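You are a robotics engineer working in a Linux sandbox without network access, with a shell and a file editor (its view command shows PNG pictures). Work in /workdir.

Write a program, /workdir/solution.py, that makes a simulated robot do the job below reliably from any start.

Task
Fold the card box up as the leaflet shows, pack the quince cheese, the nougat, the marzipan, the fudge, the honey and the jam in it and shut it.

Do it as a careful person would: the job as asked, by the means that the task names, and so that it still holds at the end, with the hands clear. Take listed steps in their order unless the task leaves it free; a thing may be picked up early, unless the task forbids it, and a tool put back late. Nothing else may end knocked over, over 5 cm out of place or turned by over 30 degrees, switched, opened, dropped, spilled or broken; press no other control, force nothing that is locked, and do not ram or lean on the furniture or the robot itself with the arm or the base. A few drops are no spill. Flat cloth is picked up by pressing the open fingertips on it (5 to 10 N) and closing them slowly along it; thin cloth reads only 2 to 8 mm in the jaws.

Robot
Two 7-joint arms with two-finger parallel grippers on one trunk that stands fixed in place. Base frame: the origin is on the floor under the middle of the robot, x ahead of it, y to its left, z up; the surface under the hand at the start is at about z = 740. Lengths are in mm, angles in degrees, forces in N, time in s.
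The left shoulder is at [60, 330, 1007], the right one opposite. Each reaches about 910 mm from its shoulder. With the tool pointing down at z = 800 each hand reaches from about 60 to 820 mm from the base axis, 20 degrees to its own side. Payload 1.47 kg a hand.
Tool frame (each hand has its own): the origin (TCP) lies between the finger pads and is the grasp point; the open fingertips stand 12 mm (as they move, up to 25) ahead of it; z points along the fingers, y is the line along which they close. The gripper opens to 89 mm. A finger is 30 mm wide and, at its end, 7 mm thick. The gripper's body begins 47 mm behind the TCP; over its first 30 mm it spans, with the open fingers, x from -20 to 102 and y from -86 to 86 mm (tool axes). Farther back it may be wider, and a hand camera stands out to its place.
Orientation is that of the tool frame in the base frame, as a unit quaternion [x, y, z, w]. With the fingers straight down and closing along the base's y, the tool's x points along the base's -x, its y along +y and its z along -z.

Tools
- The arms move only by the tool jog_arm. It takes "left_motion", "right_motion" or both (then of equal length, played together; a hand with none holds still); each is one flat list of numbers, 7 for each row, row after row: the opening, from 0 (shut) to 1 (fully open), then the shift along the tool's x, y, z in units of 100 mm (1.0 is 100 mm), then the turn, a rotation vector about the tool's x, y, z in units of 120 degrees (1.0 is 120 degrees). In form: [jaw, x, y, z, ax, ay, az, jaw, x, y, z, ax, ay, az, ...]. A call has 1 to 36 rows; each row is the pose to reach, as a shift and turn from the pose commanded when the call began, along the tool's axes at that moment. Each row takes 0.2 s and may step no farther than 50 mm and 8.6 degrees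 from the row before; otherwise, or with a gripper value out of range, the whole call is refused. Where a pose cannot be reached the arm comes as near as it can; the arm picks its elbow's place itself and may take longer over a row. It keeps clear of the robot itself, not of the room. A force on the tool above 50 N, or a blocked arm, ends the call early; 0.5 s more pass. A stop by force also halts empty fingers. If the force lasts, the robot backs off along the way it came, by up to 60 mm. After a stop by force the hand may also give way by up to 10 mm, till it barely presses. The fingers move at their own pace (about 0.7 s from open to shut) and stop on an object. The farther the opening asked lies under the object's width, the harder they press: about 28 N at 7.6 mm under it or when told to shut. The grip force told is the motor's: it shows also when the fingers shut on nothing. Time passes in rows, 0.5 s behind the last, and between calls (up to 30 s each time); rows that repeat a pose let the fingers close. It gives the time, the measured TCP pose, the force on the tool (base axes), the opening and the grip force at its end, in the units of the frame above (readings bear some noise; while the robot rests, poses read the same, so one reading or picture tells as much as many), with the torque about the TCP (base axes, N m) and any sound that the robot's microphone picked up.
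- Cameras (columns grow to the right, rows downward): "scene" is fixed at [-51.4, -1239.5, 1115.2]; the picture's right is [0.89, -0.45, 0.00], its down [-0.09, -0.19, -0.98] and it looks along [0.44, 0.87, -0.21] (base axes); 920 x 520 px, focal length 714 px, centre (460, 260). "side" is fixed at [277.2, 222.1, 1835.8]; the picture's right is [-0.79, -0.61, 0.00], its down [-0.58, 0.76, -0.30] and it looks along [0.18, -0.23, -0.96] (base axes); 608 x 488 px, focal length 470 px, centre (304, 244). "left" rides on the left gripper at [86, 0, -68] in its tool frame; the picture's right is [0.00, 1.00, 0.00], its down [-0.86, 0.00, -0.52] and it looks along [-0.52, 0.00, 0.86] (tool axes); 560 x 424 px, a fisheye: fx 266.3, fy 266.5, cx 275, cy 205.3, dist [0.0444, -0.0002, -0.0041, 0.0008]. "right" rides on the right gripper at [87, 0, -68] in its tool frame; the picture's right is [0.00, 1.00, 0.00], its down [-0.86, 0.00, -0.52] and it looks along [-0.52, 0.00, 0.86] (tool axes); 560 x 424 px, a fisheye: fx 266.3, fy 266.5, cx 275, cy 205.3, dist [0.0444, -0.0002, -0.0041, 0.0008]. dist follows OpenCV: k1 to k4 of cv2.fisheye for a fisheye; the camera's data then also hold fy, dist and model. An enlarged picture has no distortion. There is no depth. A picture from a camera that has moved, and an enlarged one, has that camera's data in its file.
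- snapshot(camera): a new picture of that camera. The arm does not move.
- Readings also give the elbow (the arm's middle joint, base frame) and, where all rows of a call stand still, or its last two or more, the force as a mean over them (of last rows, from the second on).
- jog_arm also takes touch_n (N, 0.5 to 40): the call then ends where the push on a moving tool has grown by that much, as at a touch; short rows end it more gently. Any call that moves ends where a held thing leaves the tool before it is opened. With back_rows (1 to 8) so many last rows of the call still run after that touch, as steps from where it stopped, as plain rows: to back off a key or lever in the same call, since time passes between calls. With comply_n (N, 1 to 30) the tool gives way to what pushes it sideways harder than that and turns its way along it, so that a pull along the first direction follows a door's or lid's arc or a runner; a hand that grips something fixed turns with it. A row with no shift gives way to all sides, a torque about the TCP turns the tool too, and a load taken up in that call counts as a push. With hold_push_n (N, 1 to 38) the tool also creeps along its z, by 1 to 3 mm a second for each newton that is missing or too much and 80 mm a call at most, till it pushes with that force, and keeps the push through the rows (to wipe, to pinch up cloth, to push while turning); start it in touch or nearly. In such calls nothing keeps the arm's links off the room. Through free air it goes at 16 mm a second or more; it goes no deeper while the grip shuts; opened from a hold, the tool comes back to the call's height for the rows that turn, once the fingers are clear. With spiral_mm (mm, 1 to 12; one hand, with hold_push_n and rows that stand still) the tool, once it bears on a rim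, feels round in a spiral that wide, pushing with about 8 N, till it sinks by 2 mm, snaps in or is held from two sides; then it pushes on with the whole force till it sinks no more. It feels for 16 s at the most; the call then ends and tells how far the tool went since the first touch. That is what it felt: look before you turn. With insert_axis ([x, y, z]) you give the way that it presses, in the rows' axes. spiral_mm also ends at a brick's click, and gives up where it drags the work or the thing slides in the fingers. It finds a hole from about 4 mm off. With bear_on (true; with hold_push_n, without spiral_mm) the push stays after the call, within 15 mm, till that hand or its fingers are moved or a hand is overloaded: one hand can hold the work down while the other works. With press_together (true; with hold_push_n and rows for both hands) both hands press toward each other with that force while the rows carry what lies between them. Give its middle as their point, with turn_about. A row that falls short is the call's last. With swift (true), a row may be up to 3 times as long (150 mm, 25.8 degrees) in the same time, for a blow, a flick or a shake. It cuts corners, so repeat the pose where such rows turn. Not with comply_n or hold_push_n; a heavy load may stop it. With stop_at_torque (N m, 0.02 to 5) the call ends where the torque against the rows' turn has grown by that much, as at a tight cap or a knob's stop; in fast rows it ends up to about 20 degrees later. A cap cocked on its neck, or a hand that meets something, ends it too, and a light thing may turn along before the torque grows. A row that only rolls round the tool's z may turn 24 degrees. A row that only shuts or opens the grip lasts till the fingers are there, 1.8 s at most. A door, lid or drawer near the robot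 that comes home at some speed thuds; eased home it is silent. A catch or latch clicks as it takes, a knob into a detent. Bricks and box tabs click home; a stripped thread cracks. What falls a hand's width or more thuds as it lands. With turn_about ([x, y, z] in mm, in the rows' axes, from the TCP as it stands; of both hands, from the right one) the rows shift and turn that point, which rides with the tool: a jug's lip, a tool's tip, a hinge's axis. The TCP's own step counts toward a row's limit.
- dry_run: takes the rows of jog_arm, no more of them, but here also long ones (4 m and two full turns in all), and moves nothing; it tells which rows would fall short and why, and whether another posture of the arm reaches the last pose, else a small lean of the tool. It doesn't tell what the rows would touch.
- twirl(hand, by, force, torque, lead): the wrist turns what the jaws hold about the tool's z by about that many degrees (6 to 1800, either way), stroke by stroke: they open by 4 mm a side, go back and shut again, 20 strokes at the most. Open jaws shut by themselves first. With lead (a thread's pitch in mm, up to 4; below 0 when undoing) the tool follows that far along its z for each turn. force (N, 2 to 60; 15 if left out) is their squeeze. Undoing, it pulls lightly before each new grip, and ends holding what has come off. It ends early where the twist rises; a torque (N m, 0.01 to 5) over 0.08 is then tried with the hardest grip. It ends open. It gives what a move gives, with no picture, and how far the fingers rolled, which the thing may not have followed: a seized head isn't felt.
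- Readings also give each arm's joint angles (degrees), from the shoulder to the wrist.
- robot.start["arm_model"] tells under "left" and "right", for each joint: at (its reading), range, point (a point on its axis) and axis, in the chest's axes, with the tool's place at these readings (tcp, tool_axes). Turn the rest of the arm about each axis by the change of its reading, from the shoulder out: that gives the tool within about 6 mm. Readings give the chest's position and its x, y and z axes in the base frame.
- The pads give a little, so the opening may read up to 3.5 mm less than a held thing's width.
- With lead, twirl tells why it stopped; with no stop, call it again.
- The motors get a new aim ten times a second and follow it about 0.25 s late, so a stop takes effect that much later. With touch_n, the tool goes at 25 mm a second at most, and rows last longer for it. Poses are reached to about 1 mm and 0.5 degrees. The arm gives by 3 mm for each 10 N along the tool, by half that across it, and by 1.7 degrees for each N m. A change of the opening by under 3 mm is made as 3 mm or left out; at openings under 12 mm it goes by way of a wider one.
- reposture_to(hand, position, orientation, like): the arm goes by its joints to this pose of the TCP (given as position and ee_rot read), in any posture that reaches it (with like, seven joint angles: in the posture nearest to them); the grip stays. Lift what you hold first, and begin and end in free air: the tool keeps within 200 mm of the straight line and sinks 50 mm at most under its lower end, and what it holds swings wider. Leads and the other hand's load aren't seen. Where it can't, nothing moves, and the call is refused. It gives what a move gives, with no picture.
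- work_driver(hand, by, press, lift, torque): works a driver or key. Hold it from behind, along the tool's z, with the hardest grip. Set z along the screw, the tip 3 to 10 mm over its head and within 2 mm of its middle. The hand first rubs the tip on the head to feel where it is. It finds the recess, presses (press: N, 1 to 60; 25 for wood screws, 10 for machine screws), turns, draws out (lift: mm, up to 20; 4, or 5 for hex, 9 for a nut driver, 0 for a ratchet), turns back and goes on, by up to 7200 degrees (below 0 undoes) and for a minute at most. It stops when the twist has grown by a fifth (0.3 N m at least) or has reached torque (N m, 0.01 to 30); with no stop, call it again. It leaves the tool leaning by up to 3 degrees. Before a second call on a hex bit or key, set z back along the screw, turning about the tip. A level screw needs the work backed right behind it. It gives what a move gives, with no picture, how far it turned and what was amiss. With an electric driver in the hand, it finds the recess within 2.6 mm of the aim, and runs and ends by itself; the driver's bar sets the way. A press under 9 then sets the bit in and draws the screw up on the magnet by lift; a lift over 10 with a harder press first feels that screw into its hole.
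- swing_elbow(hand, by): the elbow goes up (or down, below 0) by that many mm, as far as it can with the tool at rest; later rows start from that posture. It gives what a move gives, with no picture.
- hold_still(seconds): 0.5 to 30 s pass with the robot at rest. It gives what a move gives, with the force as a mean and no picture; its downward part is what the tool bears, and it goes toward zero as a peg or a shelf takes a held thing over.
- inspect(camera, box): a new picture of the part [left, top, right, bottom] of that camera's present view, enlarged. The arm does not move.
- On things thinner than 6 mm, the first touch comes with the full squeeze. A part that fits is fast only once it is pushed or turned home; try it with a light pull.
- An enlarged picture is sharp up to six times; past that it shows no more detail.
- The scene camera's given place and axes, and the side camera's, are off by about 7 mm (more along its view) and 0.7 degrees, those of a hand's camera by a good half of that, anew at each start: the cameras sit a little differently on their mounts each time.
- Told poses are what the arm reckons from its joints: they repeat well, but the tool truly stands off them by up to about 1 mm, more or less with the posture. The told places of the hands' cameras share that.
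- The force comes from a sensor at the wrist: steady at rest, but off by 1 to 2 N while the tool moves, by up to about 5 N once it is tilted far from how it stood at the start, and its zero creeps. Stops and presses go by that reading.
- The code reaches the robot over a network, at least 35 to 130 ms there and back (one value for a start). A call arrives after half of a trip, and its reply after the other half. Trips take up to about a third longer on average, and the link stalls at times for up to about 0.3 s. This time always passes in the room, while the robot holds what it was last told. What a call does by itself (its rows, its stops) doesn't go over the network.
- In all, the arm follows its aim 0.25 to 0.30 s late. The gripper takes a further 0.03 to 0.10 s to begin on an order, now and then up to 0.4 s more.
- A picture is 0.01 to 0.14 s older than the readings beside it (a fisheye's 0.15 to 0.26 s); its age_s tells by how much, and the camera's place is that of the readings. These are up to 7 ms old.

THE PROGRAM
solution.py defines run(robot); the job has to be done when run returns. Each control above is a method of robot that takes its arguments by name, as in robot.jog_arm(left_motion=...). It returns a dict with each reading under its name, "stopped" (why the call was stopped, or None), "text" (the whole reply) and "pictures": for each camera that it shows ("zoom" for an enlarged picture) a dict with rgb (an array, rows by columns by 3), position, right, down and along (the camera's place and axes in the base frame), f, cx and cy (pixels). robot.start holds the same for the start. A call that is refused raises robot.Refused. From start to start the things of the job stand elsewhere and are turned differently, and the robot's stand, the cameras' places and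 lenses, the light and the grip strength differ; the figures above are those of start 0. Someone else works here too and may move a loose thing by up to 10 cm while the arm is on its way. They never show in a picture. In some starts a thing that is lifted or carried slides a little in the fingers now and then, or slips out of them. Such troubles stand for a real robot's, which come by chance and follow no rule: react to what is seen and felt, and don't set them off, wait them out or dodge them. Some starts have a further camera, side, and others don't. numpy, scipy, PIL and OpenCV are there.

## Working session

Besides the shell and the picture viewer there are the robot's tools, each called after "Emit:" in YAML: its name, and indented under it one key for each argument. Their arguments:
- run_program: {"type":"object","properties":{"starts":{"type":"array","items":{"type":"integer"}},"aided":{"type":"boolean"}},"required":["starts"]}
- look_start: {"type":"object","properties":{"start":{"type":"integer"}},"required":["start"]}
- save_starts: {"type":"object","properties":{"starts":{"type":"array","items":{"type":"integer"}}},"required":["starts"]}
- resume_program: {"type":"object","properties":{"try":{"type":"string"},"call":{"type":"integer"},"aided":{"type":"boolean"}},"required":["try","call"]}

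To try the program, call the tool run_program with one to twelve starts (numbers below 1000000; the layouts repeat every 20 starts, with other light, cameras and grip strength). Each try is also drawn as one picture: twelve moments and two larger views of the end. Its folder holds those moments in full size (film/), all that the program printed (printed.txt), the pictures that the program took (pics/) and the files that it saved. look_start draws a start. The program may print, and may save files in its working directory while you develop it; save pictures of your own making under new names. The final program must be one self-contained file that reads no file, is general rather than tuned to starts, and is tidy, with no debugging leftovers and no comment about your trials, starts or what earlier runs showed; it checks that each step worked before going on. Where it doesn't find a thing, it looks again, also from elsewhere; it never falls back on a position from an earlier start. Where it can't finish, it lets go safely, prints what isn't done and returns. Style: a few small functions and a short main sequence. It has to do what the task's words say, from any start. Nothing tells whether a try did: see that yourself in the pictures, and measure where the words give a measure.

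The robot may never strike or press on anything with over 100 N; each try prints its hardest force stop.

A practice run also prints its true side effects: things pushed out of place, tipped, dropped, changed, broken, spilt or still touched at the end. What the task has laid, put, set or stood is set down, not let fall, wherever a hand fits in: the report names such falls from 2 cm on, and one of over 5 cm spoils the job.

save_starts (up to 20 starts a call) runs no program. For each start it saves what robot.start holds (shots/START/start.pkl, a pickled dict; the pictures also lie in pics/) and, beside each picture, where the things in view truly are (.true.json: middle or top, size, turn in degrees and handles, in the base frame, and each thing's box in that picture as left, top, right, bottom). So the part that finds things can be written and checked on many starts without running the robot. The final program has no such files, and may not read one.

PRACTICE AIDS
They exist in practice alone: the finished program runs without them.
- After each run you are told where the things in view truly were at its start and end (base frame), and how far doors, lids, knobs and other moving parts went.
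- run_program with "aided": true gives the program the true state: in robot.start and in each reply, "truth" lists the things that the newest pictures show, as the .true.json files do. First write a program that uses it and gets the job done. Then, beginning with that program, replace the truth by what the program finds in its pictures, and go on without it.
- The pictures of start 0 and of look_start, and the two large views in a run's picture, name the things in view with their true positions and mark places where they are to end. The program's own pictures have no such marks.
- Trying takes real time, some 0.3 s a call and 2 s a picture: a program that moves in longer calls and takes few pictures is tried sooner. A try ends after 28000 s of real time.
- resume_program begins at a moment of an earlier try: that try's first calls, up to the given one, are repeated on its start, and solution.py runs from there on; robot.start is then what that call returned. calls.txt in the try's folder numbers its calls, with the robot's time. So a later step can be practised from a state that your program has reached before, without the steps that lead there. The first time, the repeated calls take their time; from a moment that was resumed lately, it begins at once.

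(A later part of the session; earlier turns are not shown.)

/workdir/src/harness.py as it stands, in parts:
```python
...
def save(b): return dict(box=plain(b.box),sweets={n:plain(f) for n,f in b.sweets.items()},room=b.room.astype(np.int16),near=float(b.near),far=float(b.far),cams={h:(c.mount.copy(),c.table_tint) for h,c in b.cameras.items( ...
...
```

View /workdir/tmp/end088_0.png

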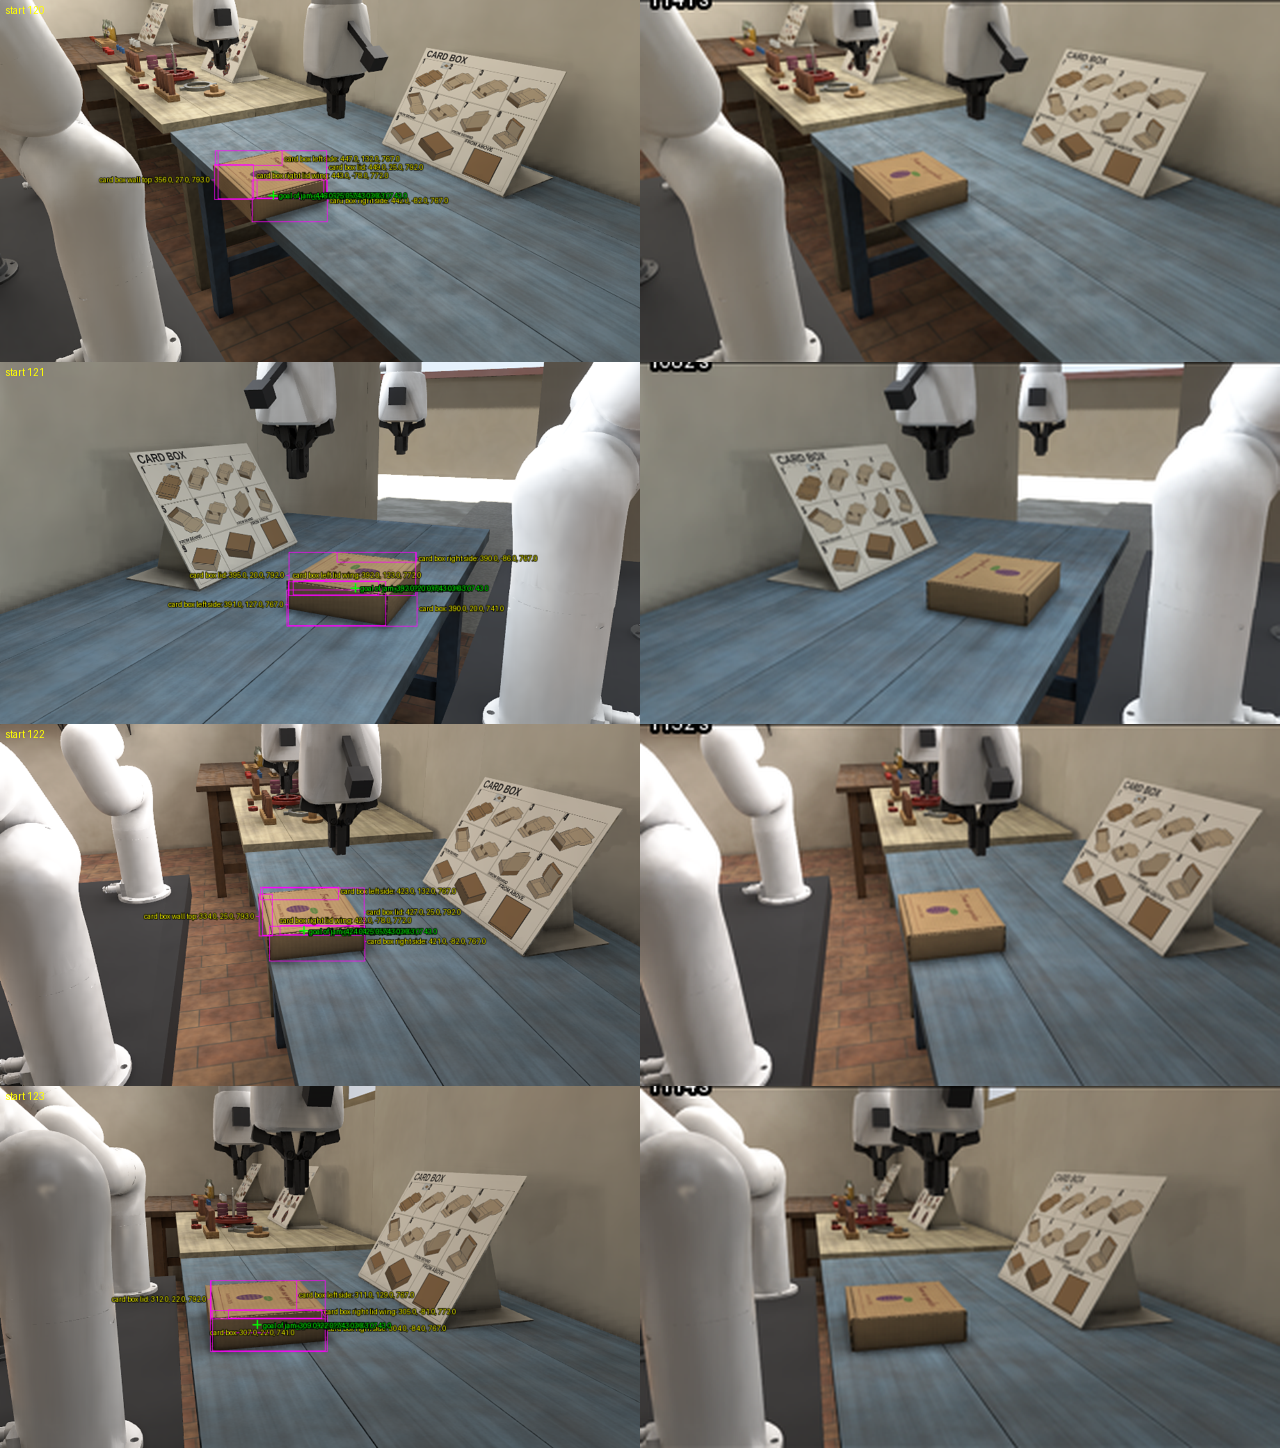

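View /workdir/tmp/end088_1.png

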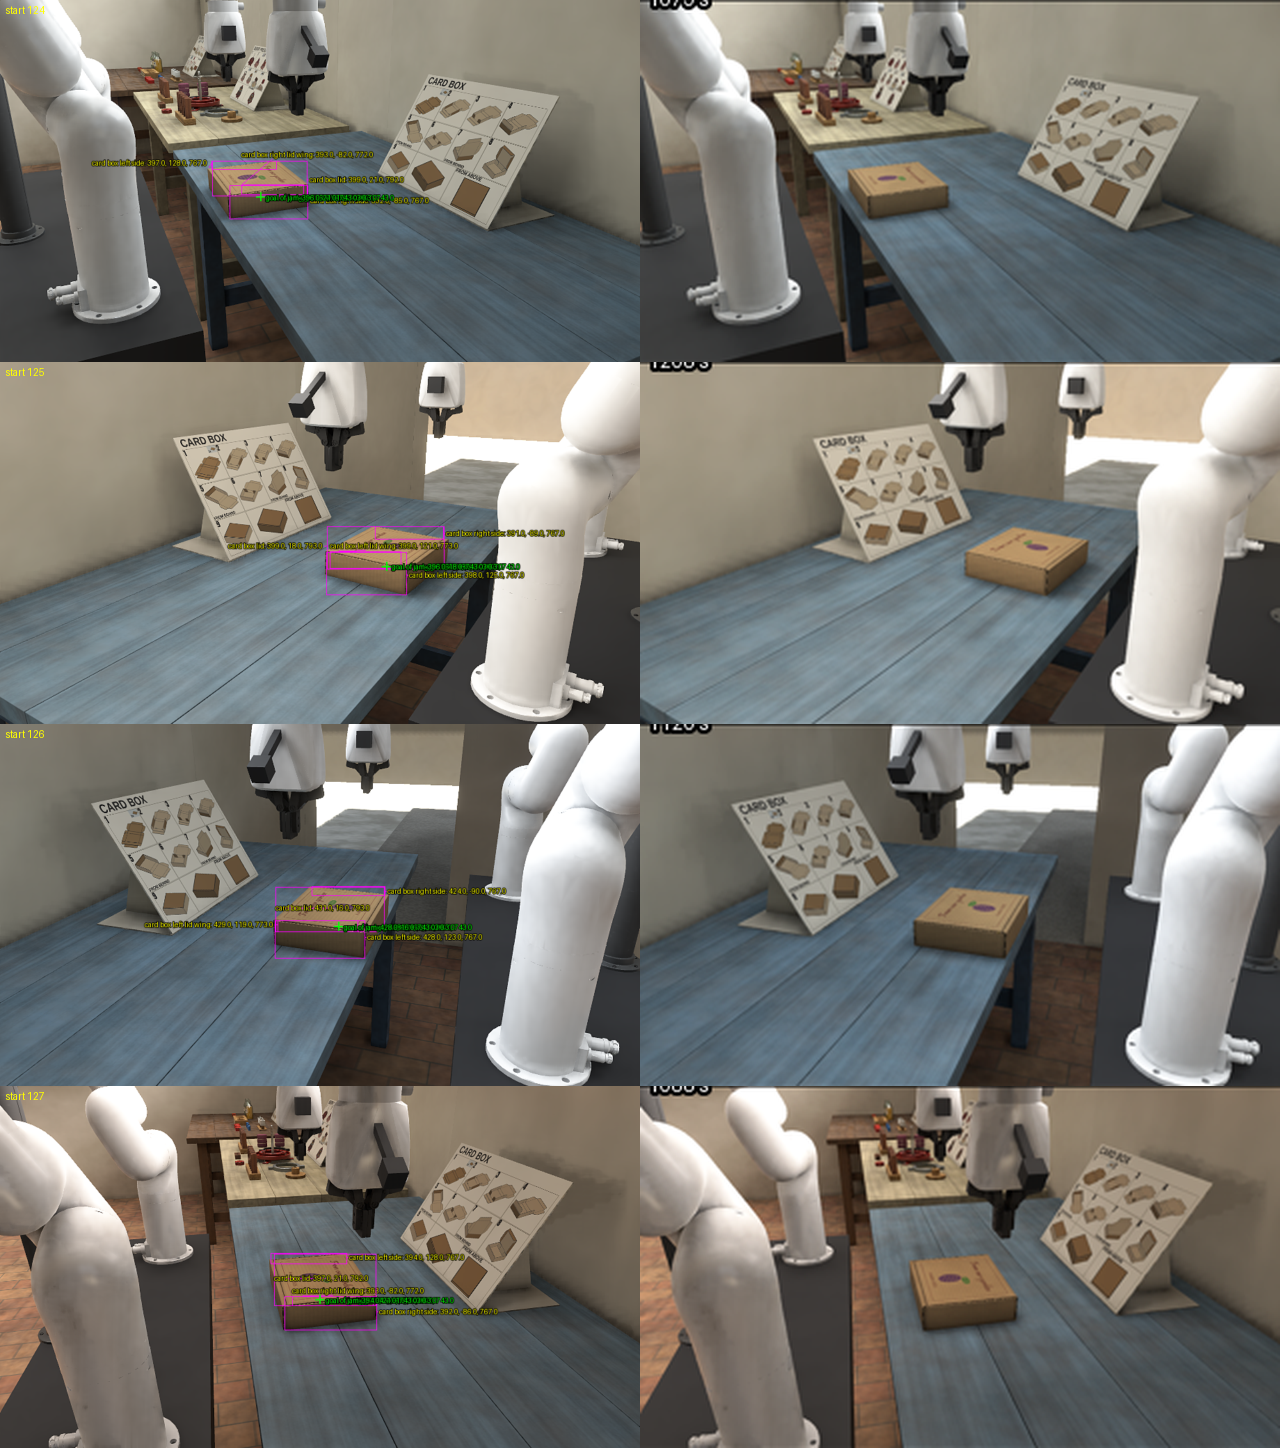

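View /workdir/tmp/end088_2.png

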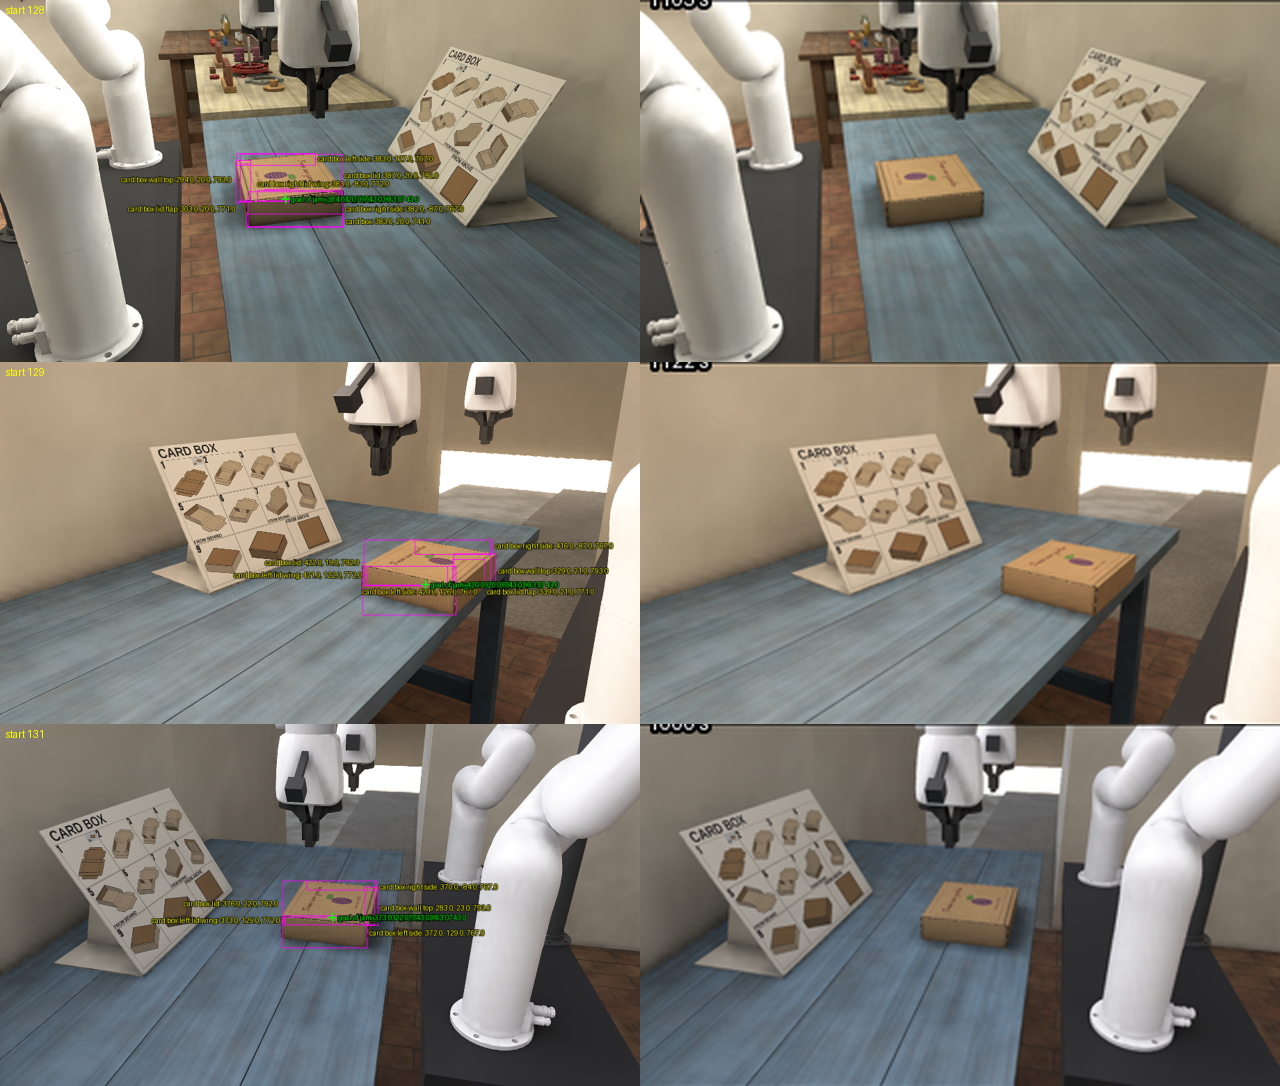

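```bash
cd /workdir && python3 - <<'EOF'
from PIL import Image, ImageDraw
starts=[120,121,122,126,128,129,131]
M=Image.new('RGB',(480*3,285*len(starts)))
for i,s in enumerate(starts):
    f=Image.open(f'runs/088_start{s}/film.png').convert('RGB')
    for j in range(3):
        M.paste(f.crop((320*(j+1),400,320*(j+2),590)).resize((480,285),Image.LANCZOS),(480*j,285*i))
    ImageDraw.Draw(M).text((100,285*i+2),f'start {s}',fill=(255,255,0))
M.save('tmp/pack088.png')
EOF
```

```text
(no output)
```

View /workdir/tmp/pack088.png

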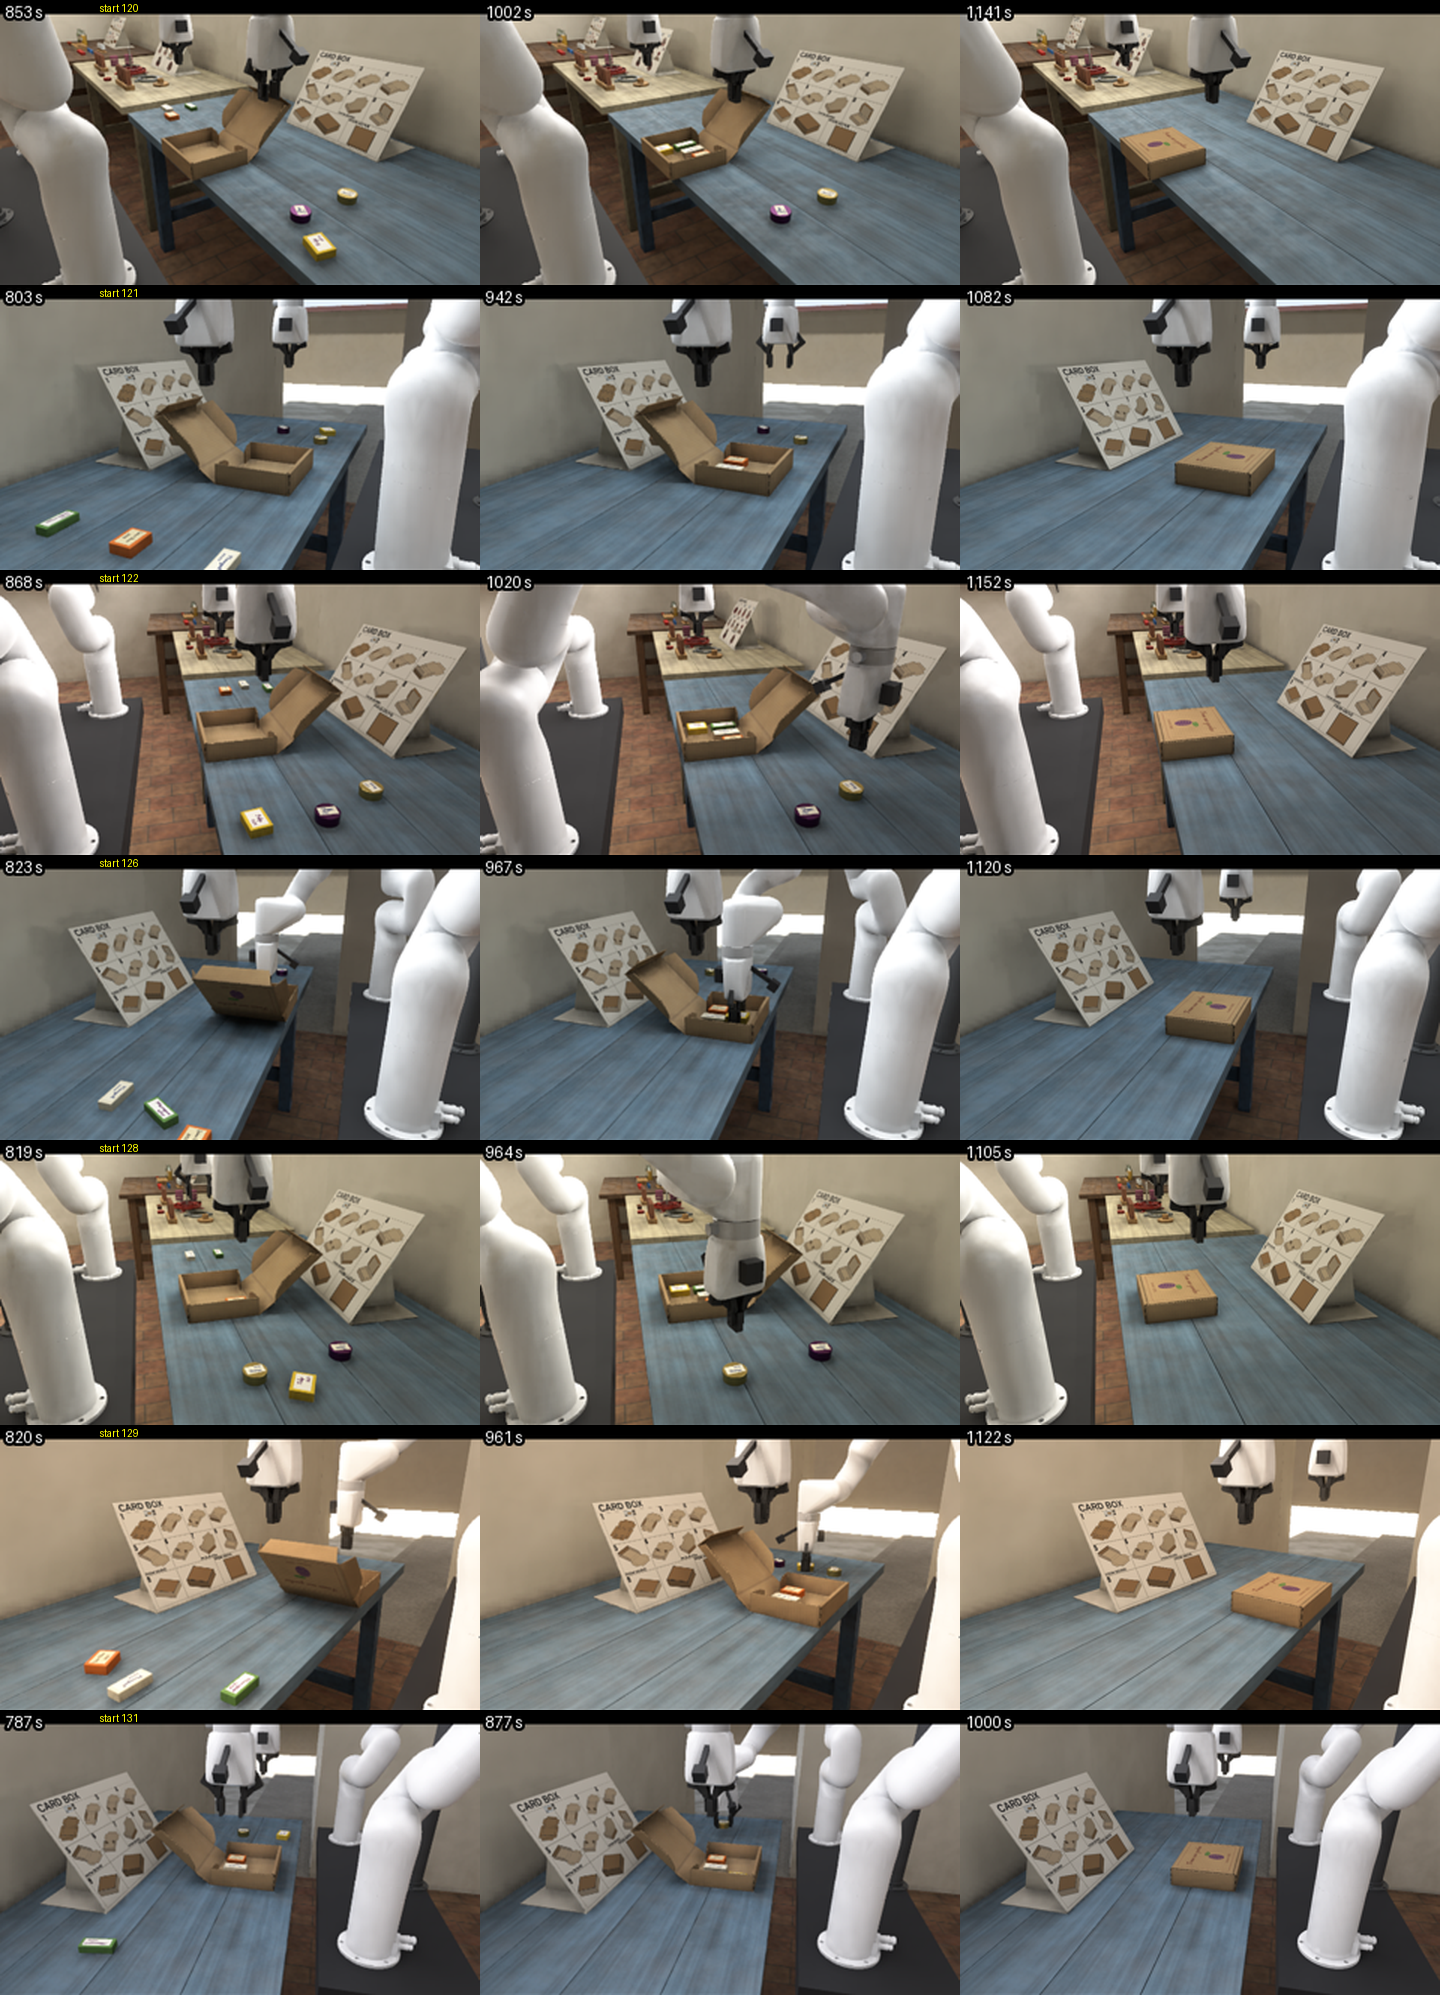

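Emit:
run_program:
  starts: [132,133,134,135,136,137,138,139,5018,7005,9004,20011]

```text
start 132: the program ran to its end; ended at 1263 s after 641 calls; force stops 1, the hardest at 50 N; side effects: none; picture: runs/089_start132/film.png
truly, at the start (base frame, mm): card box middle [454.0, -89.0, 741.0], turned 3.0 degrees; quince cheese middle [453.0, 378.0, 750.0], turned 92.0 degrees; card box inside top [454.0, -88.0, 743.0], turned 3.0 degrees; nougat middle [586.0, 395.0, 749.0], turned -114.0 degrees; marzipan middle [321.0, 329.0, 749.0], turned 149.0 degrees; fudge middle [345.0, -466.0, 750.0], turned 64.0 degrees; honey middle [506.0, -345.0, 751.0], turned 87.0 degrees; jam middle [404.0, -340.0, 751.0], turned 59.0 degrees; card box wall top middle [460.0, -235.0, 741.0], turned to -0.0 degrees (shut 90.0, open 0.0); card box inner wall middle [462.0, -264.0, 741.0], turned to -0.0 degrees (shut 90.0, open 0.0); card box front wall middle [459.0, -206.0, 741.0], turned to -0.0 degrees (shut 90.0, open 0.0); card box right front ear middle [591.0, -201.0, 741.0], turned to -0.0 degrees (shut 90.0, open 0.0); card box left front ear middle [327.0, -213.0, 741.0], turned to -0.0 degrees (shut 90.0, open 0.0); card box right side middle [586.0, -83.0, 741.0], turned to 0.0 degrees (shut 90.0, open 0.0); card box left lid wing middle [321.0, 138.0, 741.0], turned to 0.0 degrees (shut 90.0, open 0.0); card box lid middle [443.0, 140.0, 741.0], turned to 0.0 degrees (shut 90.0, open 0.0)
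truly, at the end (base frame, mm): card box middle [308.0, 31.0, 741.0], turned -92.0 degrees; quince cheese middle [345.0, -21.0, 753.0], turned -4.0 degrees; card box inside top [310.0, 31.0, 743.0], turned -92.0 degrees; nougat middle [349.0, 37.0, 752.0], turned 89.0 degrees; marzipan middle [340.0, 89.0, 752.0], turned 88.0 degrees; fudge middle [271.0, 93.0, 753.0], turned 179.0 degrees; honey middle [269.0, 29.0, 754.0], turned 162.0 degrees; jam middle [270.0, -28.0, 754.0], turned 28.0 degrees; card box left lid wing middle [314.0, 133.0, 794.0], turned to 89.0 degrees (shut 90.0, open 0.0); card box left side middle [312.0, 137.0, 767.0], turned to 91.0 degrees (shut 90.0, open 0.0); card box right lid wing middle [308.0, -72.0, 794.0], turned to 89.0 degrees (shut 90.0, open 0.0); card box left front ear middle [222.0, 110.0, 767.0], turned to 89.6 degrees (shut 90.0, open 0.0); card box lid middle [319.0, 30.0, 813.0], turned to 80.0 degrees (shut 90.0, open 0.0); card box left back ear middle [399.0, 105.0, 767.0], turned to 89.9 degrees (shut 90.0, open 0.0); card box right side middle [305.0, -75.0, 767.0], turned to 91.0 degrees (shut 90.0, open 0.0); card box lid flap middle [230.0, 33.0, 812.0], turned to 89.5 degrees (shut 90.0, open 0.0)
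truly, parts that move: card box wall top turns from 90 (shut) to 0 (open) degrees: -0 at the start, -0 to 116.6 on the way, 95.1 at the end; card box inner wall turns from 90 (shut) to 0 (open) degrees: -0 at the start, -0 to 108.6 on the way, 84.1 at the end; card box front wall turns from 90 (shut) to 0 (open) degrees: -0 at the start, -0 to 90.3 on the way, 89.5 at the end; card box right front ear turns from 90 (shut) to 0 (open) degrees: -0 at the start, -24.3 to 146.7 on the way, 89.6 at the end; card box left front ear turns from 90 (shut) to 0 (open) degrees: -0 at the start, -25.8 to 145.5 on the way, 89.6 at the end; card box right side turns from 90 (shut) to 0 (open) degrees: 0 at the start, 0 to 145 on the way, 91 at the end; card box left lid wing turns from 90 (shut) to 0 (open) degrees: 0 at the start, 0 to 113.1 on the way, 89 at the end; card box lid turns from 90 (shut) to 0 (open) degrees: 0 at the start, -1.2 to 80.3 on the way, 80 at the end
Interrupted: stopped in row 2 (left hand): the held thing left the tool; the commanded pose is now the measured one
Interrupted: stopped in row 7 (left hand): the held thing left the tool; the commanded pose is now the measured one
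Interrupted: stopped in row 3 (right hand): the force on the tool passed its limit at 50 N (the readings are from after the stop); the commanded pose is now the measured one
Stopped, because the lid did not go home. Not done: shutting the box

start 133: the program ran to its end; ended at 1068 s after 548 calls; force stops 0; side effects: none; picture: runs/089_start133/film.png
truly, at the start (base frame, mm): card box middle [417.0, -41.0, 741.0], turned 8.0 degrees; quince cheese middle [563.0, 275.0, 750.0], turned 8.0 degrees; card box inside top [417.0, -39.0, 743.0], turned 8.0 degrees; nougat middle [300.0, 452.0, 749.0], turned -23.0 degrees; marzipan middle [524.0, 400.0, 749.0], turned -74.0 degrees; fudge middle [677.0, -348.0, 750.0], turned -68.0 degrees; honey middle [372.0, -359.0, 751.0], turned -144.0 degrees; jam middle [594.0, -268.0, 751.0], turned 70.0 degrees; card box lid middle [386.0, 186.0, 741.0], turned to 0.0 degrees (shut 90.0, open 0.0); card box right lid wing middle [506.0, 206.0, 741.0], turned to 0.0 degrees (shut 90.0, open 0.0); card box back wall middle [401.0, 75.0, 741.0], turned to -0.0 degrees (shut 90.0, open 0.0); card box lid flap middle [372.0, 293.0, 741.0], turned to 0.0 degrees (shut 90.0, open 0.0); card box right back ear middle [532.0, 93.0, 741.0], turned to 0.0 degrees (shut 90.0, open 0.0); card box left lid wing middle [265.0, 173.0, 741.0], turned to 0.0 degrees (shut 90.0, open 0.0); card box left back ear middle [270.0, 57.0, 741.0], turned to 0.0 degrees (shut 90.0, open 0.0); card box right side middle [548.0, -23.0, 741.0], turned to 0.0 degrees (shut 90.0, open 0.0)
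truly, at the end (base frame, mm): card box middle [321.0, 21.0, 741.0], turned -91.0 degrees; quince cheese middle [366.0, -31.0, 753.0], turned 179.0 degrees; card box inside top [323.0, 21.0, 743.0], turned -91.0 degrees; nougat middle [360.0, 27.0, 752.0], turned -91.0 degrees; marzipan middle [360.0, 76.0, 752.0], turned 88.0 degrees; fudge middle [282.0, 83.0, 753.0], turned -1.0 degrees; honey middle [280.0, 18.0, 754.0], turned -71.0 degrees; jam middle [281.0, -37.0, 754.0], turned 10.0 degrees; card box left lid wing middle [324.0, 123.0, 772.0], turned to 87.8 degrees (shut 90.0, open 0.0); card box left side middle [324.0, 128.0, 767.0], turned to 89.2 degrees (shut 90.0, open 0.0); card box right lid wing middle [319.0, -82.0, 772.0], turned to 87.9 degrees (shut 90.0, open 0.0); card box right side middle [318.0, -86.0, 767.0], turned to 89.6 degrees (shut 90.0, open 0.0); card box left front ear middle [234.0, 100.0, 767.0], turned to 89.6 degrees (shut 90.0, open 0.0); card box left back ear middle [407.0, 97.0, 767.0], turned to 97.5 degrees (shut 90.0, open 0.0); card box lid middle [325.0, 21.0, 792.0], turned to 89.4 degrees (shut 90.0, open 0.0); card box right back ear middle [404.0, -60.0, 767.0], turned to 97.3 degrees (shut 90.0, open 0.0)
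truly, parts that move: card box lid turns from 90 (shut) to 0 (open) degrees: 0 at the start, -1.1 to 89.4 on the way, 89.4 at the end; card box right lid wing turns from 90 (shut) to 0 (open) degrees: 0 at the start, 0 to 115.6 on the way, 87.9 at the end; card box back wall turns from 90 (shut) to 0 (open) degrees: -0 at the start, -0.1 to 37.4 on the way, 37.3 at the end; card box lid flap turns from 90 (shut) to 0 (open) degrees: 0 at the start, 0 to 162.7 on the way, 96.3 at the end; card box right back ear turns from 90 (shut) to 0 (open) degrees: 0 at the start, -25.7 to 163.8 on the way, 97.3 at the end; card box left lid wing turns from 90 (shut) to 0 (open) degrees: 0 at the start, 0 to 109.2 on the way, 87.8 at the end; card box left back ear turns from 90 (shut) to 0 (open) degrees: 0 at the start, -24.7 to 164.5 on the way, 97.5 at the end; card box right side turns from 90 (shut) to 0 (open) degrees: 0 at the start, 0 to 145.5 on the way, 89.6 at the end
The box is folded, packed and shut.

start 134: the program ran to its end; ended at 1068 s after 543 calls; force stops 0; side effects: none; picture: runs/089_start134/film.png
truly, at the start (base frame, mm): card box middle [432.0, -94.0, 741.0], turned 13.0 degrees; quince cheese middle [470.0, 324.0, 750.0], turned -19.0 degrees; card box inside top [432.0, -92.0, 743.0], turned 13.0 degrees; nougat middle [338.0, 384.0, 749.0], turned -29.0 degrees; marzipan middle [631.0, 206.0, 749.0], turned 59.0 degrees; fudge middle [317.0, -425.0, 750.0], turned 26.0 degrees; honey middle [446.0, -573.0, 751.0], turned -129.0 degrees; jam middle [541.0, -505.0, 751.0], turned 76.0 degrees; card box left front ear middle [330.0, -238.0, 741.0], turned to -0.0 degrees (shut 90.0, open 0.0); card box wall top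 middle [465.0, -236.0, 741.0], turned to -0.0 degrees (shut 90.0, open 0.0); card box front wall middle [458.0, -208.0, 741.0], turned to -0.0 degrees (shut 90.0, open 0.0); card box inner wall middle [471.0, -264.0, 741.0], turned to -0.0 degrees (shut 90.0, open 0.0); card box lid middle [381.0, 129.0, 741.0], turned to 0.0 degrees (shut 90.0, open 0.0); card box back wall middle [406.0, 20.0, 741.0], turned to -0.0 degrees (shut 90.0, open 0.0); card box left side middle [303.0, -124.0, 741.0], turned to 0.0 degrees (shut 90.0, open 0.0); card box left lid wing middle [261.0, 105.0, 741.0], turned to 0.0 degrees (shut 90.0, open 0.0)
truly, at the end (base frame, mm): card box middle [334.0, 20.0, 741.0], turned -92.0 degrees; quince cheese middle [380.0, -31.0, 753.0], turned 179.0 degrees; card box inside top [336.0, 20.0, 743.0], turned -92.0 degrees; nougat middle [375.0, 27.0, 752.0], turned -91.0 degrees; marzipan middle [377.0, 75.0, 752.0], turned -92.0 degrees; fudge middle [298.0, 82.0, 753.0], turned 179.0 degrees; honey middle [295.0, 18.0, 754.0], turned -26.0 degrees; jam middle [294.0, -40.0, 754.0], turned 75.0 degrees; card box left lid wing middle [338.0, 123.0, 772.0], turned to 87.8 degrees (shut 90.0, open 0.0); card box left side middle [337.0, 127.0, 767.0], turned to 89.2 degrees (shut 90.0, open 0.0); card box right lid wing middle [332.0, -83.0, 772.0], turned to 87.9 degrees (shut 90.0, open 0.0); card box right side middle [331.0, -86.0, 767.0], turned to 89.7 degrees (shut 90.0, open 0.0); card box left back ear middle [421.0, 96.0, 767.0], turned to 96.2 degrees (shut 90.0, open 0.0); card box left front ear middle [248.0, 100.0, 767.0], turned to 89.6 degrees (shut 90.0, open 0.0); card box lid middle [338.0, 20.0, 792.0], turned to 89.5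 degrees (shut 90.0, open 0.0); card box right back ear middle [416.0, -60.0, 767.0], turned to 98.7 degrees (shut 90.0, open 0.0)
truly, parts that move: card box left front ear turns from 90 (shut) to 0 (open) degrees: -0 at the start, -24.1 to 147 on the way, 89.6 at the end; card box wall top turns from 90 (shut) to 0 (open) degrees: -0 at the start, -0 to 115.1 on the way, 89.5 at the end; card box front wall turns from 90 (shut) to 0 (open) degrees: -0 at the start, -0 to 90.3 on the way, 89.4 at the end; card box inner wall turns from 90 (shut) to 0 (open) degrees: -0 at the start, -0 to 108 on the way, 89.7 at the end; card box lid turns from 90 (shut) to 0 (open) degrees: 0 at the start, -1.1 to 89.5 on the way, 89.5 at the end; card box back wall turns from 90 (shut) to 0 (open) degrees: -0 at the start, -0.1 to 80.7 on the way, 80.7 at the end; card box left side turns from 90 (shut) to 0 (open) degrees: 0 at the start, 0 to 145.1 on the way, 89.2 at the end; card box left lid wing turns from 90 (shut) to 0 (open) degrees: 0 at the start, 0 to 112 on the way, 87.8 at the end
The box is folded, packed and shut.

start 135: the program ran to its end; ended at 1183 s after 608 calls; force stops 0; side effects: none; picture: runs/089_start135/film.png
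truly, at the start (base frame, mm): card box middle [449.0, -31.0, 741.0], turned 27.0 degrees; quince cheese middle [394.0, 385.0, 750.0], turned -39.0 degrees; card box inside top [449.0, -29.0, 743.0], turned 27.0 degrees; nougat middle [633.0, 298.0, 749.0], turned -1.0 degrees; marzipan middle [645.0, 45.0, 749.0], turned 27.0 degrees; fudge middle [544.0, -414.0, 750.0], turned 51.0 degrees; honey middle [373.0, -487.0, 751.0], turned -94.0 degrees; jam middle [686.0, -271.0, 751.0], turned -165.0 degrees; card box right lid wing middle [452.0, 232.0, 741.0], turned to 0.0 degrees (shut 90.0, open 0.0); card box lid middle [345.0, 174.0, 741.0], turned to -0.0 degrees (shut 90.0, open 0.0); card box right back ear middle [514.0, 133.0, 741.0], turned to 0.0 degrees (shut 90.0, open 0.0); card box back wall middle [396.0, 74.0, 741.0], turned to -0.0 degrees (shut 90.0, open 0.0); card box left front ear middle [385.0, -195.0, 741.0], turned to -0.0 degrees (shut 90.0, open 0.0); card box wall top middle [516.0, -161.0, 741.0], turned to -0.0 degrees (shut 90.0, open 0.0); card box lid flap middle [296.0, 269.0, 741.0], turned to 0.0 degrees (shut 90.0, open 0.0); card box inner wall middle [529.0, -186.0, 741.0], turned to -0.0 degrees (shut 90.0, open 0.0)
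truly, at the end (base frame, mm): card box middle [388.0, 25.0, 741.0], turned -91.0 degrees; quince cheese middle [434.0, -26.0, 753.0], turned 179.0 degrees; card box inside top [390.0, 25.0, 743.0], turned -91.0 degrees; nougat middle [430.0, 30.0, 752.0], turned -91.0 degrees; marzipan middle [430.0, 81.0, 752.0], turned -91.0 degrees; fudge middle [350.0, 88.0, 753.0], turned 179.0 degrees; honey middle [349.0, 23.0, 754.0], turned 17.0 degrees; jam middle [349.0, -34.0, 754.0], turned 134.0 degrees; card box left lid wing middle [391.0, 128.0, 772.0], turned to 87.8 degrees (shut 90.0, open 0.0); card box left side middle [390.0, 132.0, 767.0], turned to 89.2 degrees (shut 90.0, open 0.0); card box right lid wing middle [387.0, -78.0, 772.0], turned to 88.0 degrees (shut 90.0, open 0.0); card box left front ear middle [301.0, 104.0, 767.0], turned to 89.6 degrees (shut 90.0, open 0.0); card box right side middle [386.0, -81.0, 767.0], turned to 90.4 degrees (shut 90.0, open 0.0); card box left back ear middle [474.0, 102.0, 767.0], turned to 96.7 degrees (shut 90.0, open 0.0); card box lid middle [393.0, 25.0, 792.0], turned to 89.6 degrees (shut 90.0, open 0.0); card box wall top middle [300.0, 26.0, 793.0], turned to 89.6 degrees (shut 90.0, open 0.0)
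truly, parts that move: card box right lid wing turns from 90 (shut) to 0 (open) degrees: 0 at the start, 0 to 114.1 on the way, 88 at the end; card box lid turns from 90 (shut) to 0 (open) degrees: -0 at the start, -1 to 89.6 on the way, 89.6 at the end; card box right back ear turns from 90 (shut) to 0 (open) degrees: 0 at the start, -27.9 to 158.9 on the way, 94.1 at the end; card box back wall turns from 90 (shut) to 0 (open) degrees: -0 at the start, -0.1 to 79.9 on the way, 79.9 at the end; card box left front ear turns from 90 (shut) to 0 (open) degrees: -0 at the start, -19.1 to 149.8 on the way, 89.6 at the end; card box wall top turns from 90 (shut) to 0 (open) degrees: -0 at the start, -0 to 117.1 on the way, 89.6 at the end; card box lid flap turns from 90 (shut) to 0 (open) degrees: 0 at the start, 0 to 163.3 on the way, 96.7 at the end; card box inner wall turns from 90 (shut) to 0 (open) degrees: -0 at the start, -0 to 108.9 on the way, 89.6 at the end
Interrupted: the nougat was not gripped squarely
Interrupted: stopped in row 4 (right hand): the held thing left the tool; the commanded pose is now the measured one
The box is folded, packed and shut.

start 136: the program ran to its end; ended at 1184 s after 576 calls; force stops 0; side effects: none; picture: runs/089_start136/film.png
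truly, at the start (base frame, mm): card box middle [523.0, -107.0, 741.0], turned 6.0 degrees; quince cheese middle [755.0, 218.0, 750.0], turned -86.0 degrees; card box inside top [523.0, -105.0, 743.0], turned 6.0 degrees; nougat middle [393.0, 361.0, 749.0], turned 132.0 degrees; marzipan middle [504.0, 400.0, 749.0], turned 144.0 degrees; fudge middle [411.0, -488.0, 750.0], turned 74.0 degrees; honey middle [470.0, -367.0, 751.0], turned -79.0 degrees; jam middle [570.0, -417.0, 751.0], turned 9.0 degrees; card box left front ear middle [405.0, -238.0, 741.0], turned to -0.0 degrees (shut 90.0, open 0.0); card box wall top middle [539.0, -252.0, 741.0], turned to -0.0 degrees (shut 90.0, open 0.0); card box front wall middle [536.0, -224.0, 741.0], turned to -0.0 degrees (shut 90.0, open 0.0); card box inner wall middle [542.0, -280.0, 741.0], turned to -0.0 degrees (shut 90.0, open 0.0); card box left side middle [391.0, -122.0, 741.0], turned to 0.0 degrees (shut 90.0, open 0.0); card box lid middle [497.0, 121.0, 741.0], turned to 0.0 degrees (shut 90.0, open 0.0); card box left lid wing middle [376.0, 111.0, 741.0], turned to 0.0 degrees (shut 90.0, open 0.0); card box lid flap middle [485.0, 228.0, 741.0], turned to 0.0 degrees (shut 90.0, open 0.0)
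truly, at the end (base frame, mm): card box middle [393.0, 20.0, 741.0], turned -91.0 degrees; quince cheese middle [439.0, -31.0, 753.0], turned -1.0 degrees; card box inside top [395.0, 20.0, 743.0], turned -91.0 degrees; nougat middle [435.0, 26.0, 752.0], turned 89.0 degrees; fudge middle [357.0, 82.0, 753.0], turned 179.0 degrees; honey middle [355.0, 18.0, 754.0], turned 19.0 degrees; card box left lid wing middle [396.0, 123.0, 773.0], turned to 87.9 degrees (shut 90.0, open 0.0); card box left side middle [395.0, 127.0, 767.0], turned to 89.4 degrees (shut 90.0, open 0.0); card box right lid wing middle [393.0, -83.0, 773.0], turned to 87.9 degrees (shut 90.0, open 0.0); card box right side middle [392.0, -87.0, 767.0], turned to 89.6 degrees (shut 90.0, open 0.0); card box left back ear middle [480.0, 97.0, 767.0], turned to 96.2 degrees (shut 90.0, open 0.0); card box left front ear middle [306.0, 99.0, 767.0], turned to 89.6 degrees (shut 90.0, open 0.0); card box lid middle [398.0, 20.0, 792.0], turned to 89.3 degrees (shut 90.0, open 0.0); card box right back ear middle [477.0, -60.0, 767.0], turned to 96.3 degrees (shut 90.0, open 0.0); card box right front ear middle [304.0, -56.0, 767.0], turned to 89.6 degrees (shut 90.0, open 0.0); card box wall top middle [305.0, 21.0, 793.0], turned to 88.3 degrees (shut 90.0, open 0.0)
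truly, parts that move: card box left front ear turns from 90 (shut) to 0 (open) degrees: -0 at the start, -24.6 to 146.9 on the way, 89.6 at the end; card box wall top turns from 90 (shut) to 0 (open) degrees: -0 at the start, -0 to 116 on the way, 88.3 at the end; card box front wall turns from 90 (shut) to 0 (open) degrees: -0 at the start, -0 to 90.3 on the way, 89.4 at the end; card box inner wall turns from 90 (shut) to 0 (open) degrees: -0 at the start, -0 to 108.5 on the way, 90.9 at the end; card box left side turns from 90 (shut) to 0 (open) degrees: 0 at the start, 0 to 145 on the way, 89.4 at the end; card box lid turns from 90 (shut) to 0 (open) degrees: 0 at the start, -0.9 to 89.3 on the way, 89.3 at the end; card box left lid wing turns from 90 (shut) to 0 (open) degrees: 0 at the start, 0 to 110.8 on the way, 87.9 at the end; card box lid flap turns from 90 (shut) to 0 (open) degrees: 0 at the start, 0 to 163.6 on the way, 96.9 at the end
Interrupted: stopped in row 8 (right hand): the held thing left the tool; the commanded pose is now the measured one
The box is folded, packed and shut.

start 137: the program ran to its end; ended at 1081 s after 560 calls; force stops 0; side effects: none; picture: runs/089_start137/film.png
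truly, at the start (base frame, mm): card box middle [497.0, 35.0, 741.0], turned -14.0 degrees; quince cheese middle [337.0, 368.0, 750.0], turned -48.0 degrees; card box inside top [497.0, 37.0, 743.0], turned -14.0 degrees; nougat middle [651.0, 445.0, 749.0], turned 43.0 degrees; marzipan middle [486.0, 482.0, 749.0], turned -48.0 degrees; fudge middle [359.0, -212.0, 750.0], turned -156.0 degrees; honey middle [520.0, -393.0, 751.0], turned 90.0 degrees; jam middle [608.0, -340.0, 751.0], turned -62.0 degrees; card box wall top middle [461.0, -106.0, 741.0], turned to -0.0 degrees (shut 90.0, open 0.0); card box front wall middle [468.0, -78.0, 741.0], turned to -0.0 degrees (shut 90.0, open 0.0); card box inner wall middle [454.0, -134.0, 741.0], turned to -0.0 degrees (shut 90.0, open 0.0); card box right front ear middle [596.0, -111.0, 741.0], turned to -0.0 degrees (shut 90.0, open 0.0); card box right side middle [625.0, 3.0, 741.0], turned to 0.0 degrees (shut 90.0, open 0.0); card box left front ear middle [340.0, -47.0, 741.0], turned to -0.0 degrees (shut 90.0, open 0.0); card box left back ear middle [397.0, 181.0, 741.0], turned to 0.0 degrees (shut 90.0, open 0.0); card box left side middle [369.0, 67.0, 741.0], turned to 0.0 degrees (shut 90.0, open 0.0)
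truly, at the end (base frame, mm): card box middle [393.0, 21.0, 741.0], turned -91.0 degrees; quince cheese middle [437.0, -30.0, 753.0], turned 179.0 degrees; card box inside top [395.0, 21.0, 743.0], turned -91.0 degrees; fudge middle [356.0, 83.0, 753.0], turned -1.0 degrees; honey middle [354.0, 19.0, 754.0], turned 165.0 degrees; jam middle [354.0, -37.0, 754.0], turned -78.0 degrees; card box left lid wing middle [395.0, 123.0, 772.0], turned to 87.8 degrees (shut 90.0, open 0.0); card box left side middle [394.0, 127.0, 767.0], turned to 89.3 degrees (shut 90.0, open 0.0); card box right lid wing middle [393.0, -82.0, 772.0], turned to 87.9 degrees (shut 90.0, open 0.0); card box right side middle [392.0, -86.0, 767.0], turned to 89.6 degrees (shut 90.0, open 0.0); card box left front ear middle [305.0, 99.0, 767.0], turned to 89.6 degrees (shut 90.0, open 0.0); card box left back ear middle [479.0, 98.0, 767.0], turned to 95.2 degrees (shut 90.0, open 0.0); card box lid middle [397.0, 21.0, 792.0], turned to 89.6 degrees (shut 90.0, open 0.0); card box right back ear middle [477.0, -59.0, 767.0], turned to 96.5 degrees (shut 90.0, open 0.0); card box right front ear middle [304.0, -56.0, 767.0], turned to 89.6 degrees (shut 90.0, open 0.0); card box wall top middle [304.0, 22.0, 793.0], turned to 87.0 degrees (shut 90.0, open 0.0)
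truly, parts that move: card box wall top turns from 90 (shut) to 0 (open) degrees: -0 at the start, -0 to 116.2 on the way, 87 at the end; card box front wall turns from 90 (shut) to 0 (open) degrees: -0 at the start, -0 to 90.3 on the way, 89.4 at the end; card box inner wall turns from 90 (shut) to 0 (open) degrees: -0 at the start, -0 to 109 on the way, 92.2 at the end; card box right front ear turns from 90 (shut) to 0 (open) degrees: -0 at the start, -25.9 to 147.2 on the way, 89.6 at the end; card box right side turns from 90 (shut) to 0 (open) degrees: 0 at the start, 0 to 145.7 on the way, 89.6 at the end; card box left front ear turns from 90 (shut) to 0 (open) degrees: -0 at the start, -24.2 to 145.3 on the way, 89.6 at the end; card box left back ear turns from 90 (shut) to 0 (open) degrees: 0 at the start, -24.2 to 160.7 on the way, 95.2 at the end; card box left side turns from 90 (shut) to 0 (open) degrees: 0 at the start, 0 to 145.1 on the way, 89.3 at the end
The box is folded, packed and shut.

start 138: the program ran to its end; ended at 1166 s after 576 calls; force stops 0; side effects: none; picture: runs/089_start138/film.png
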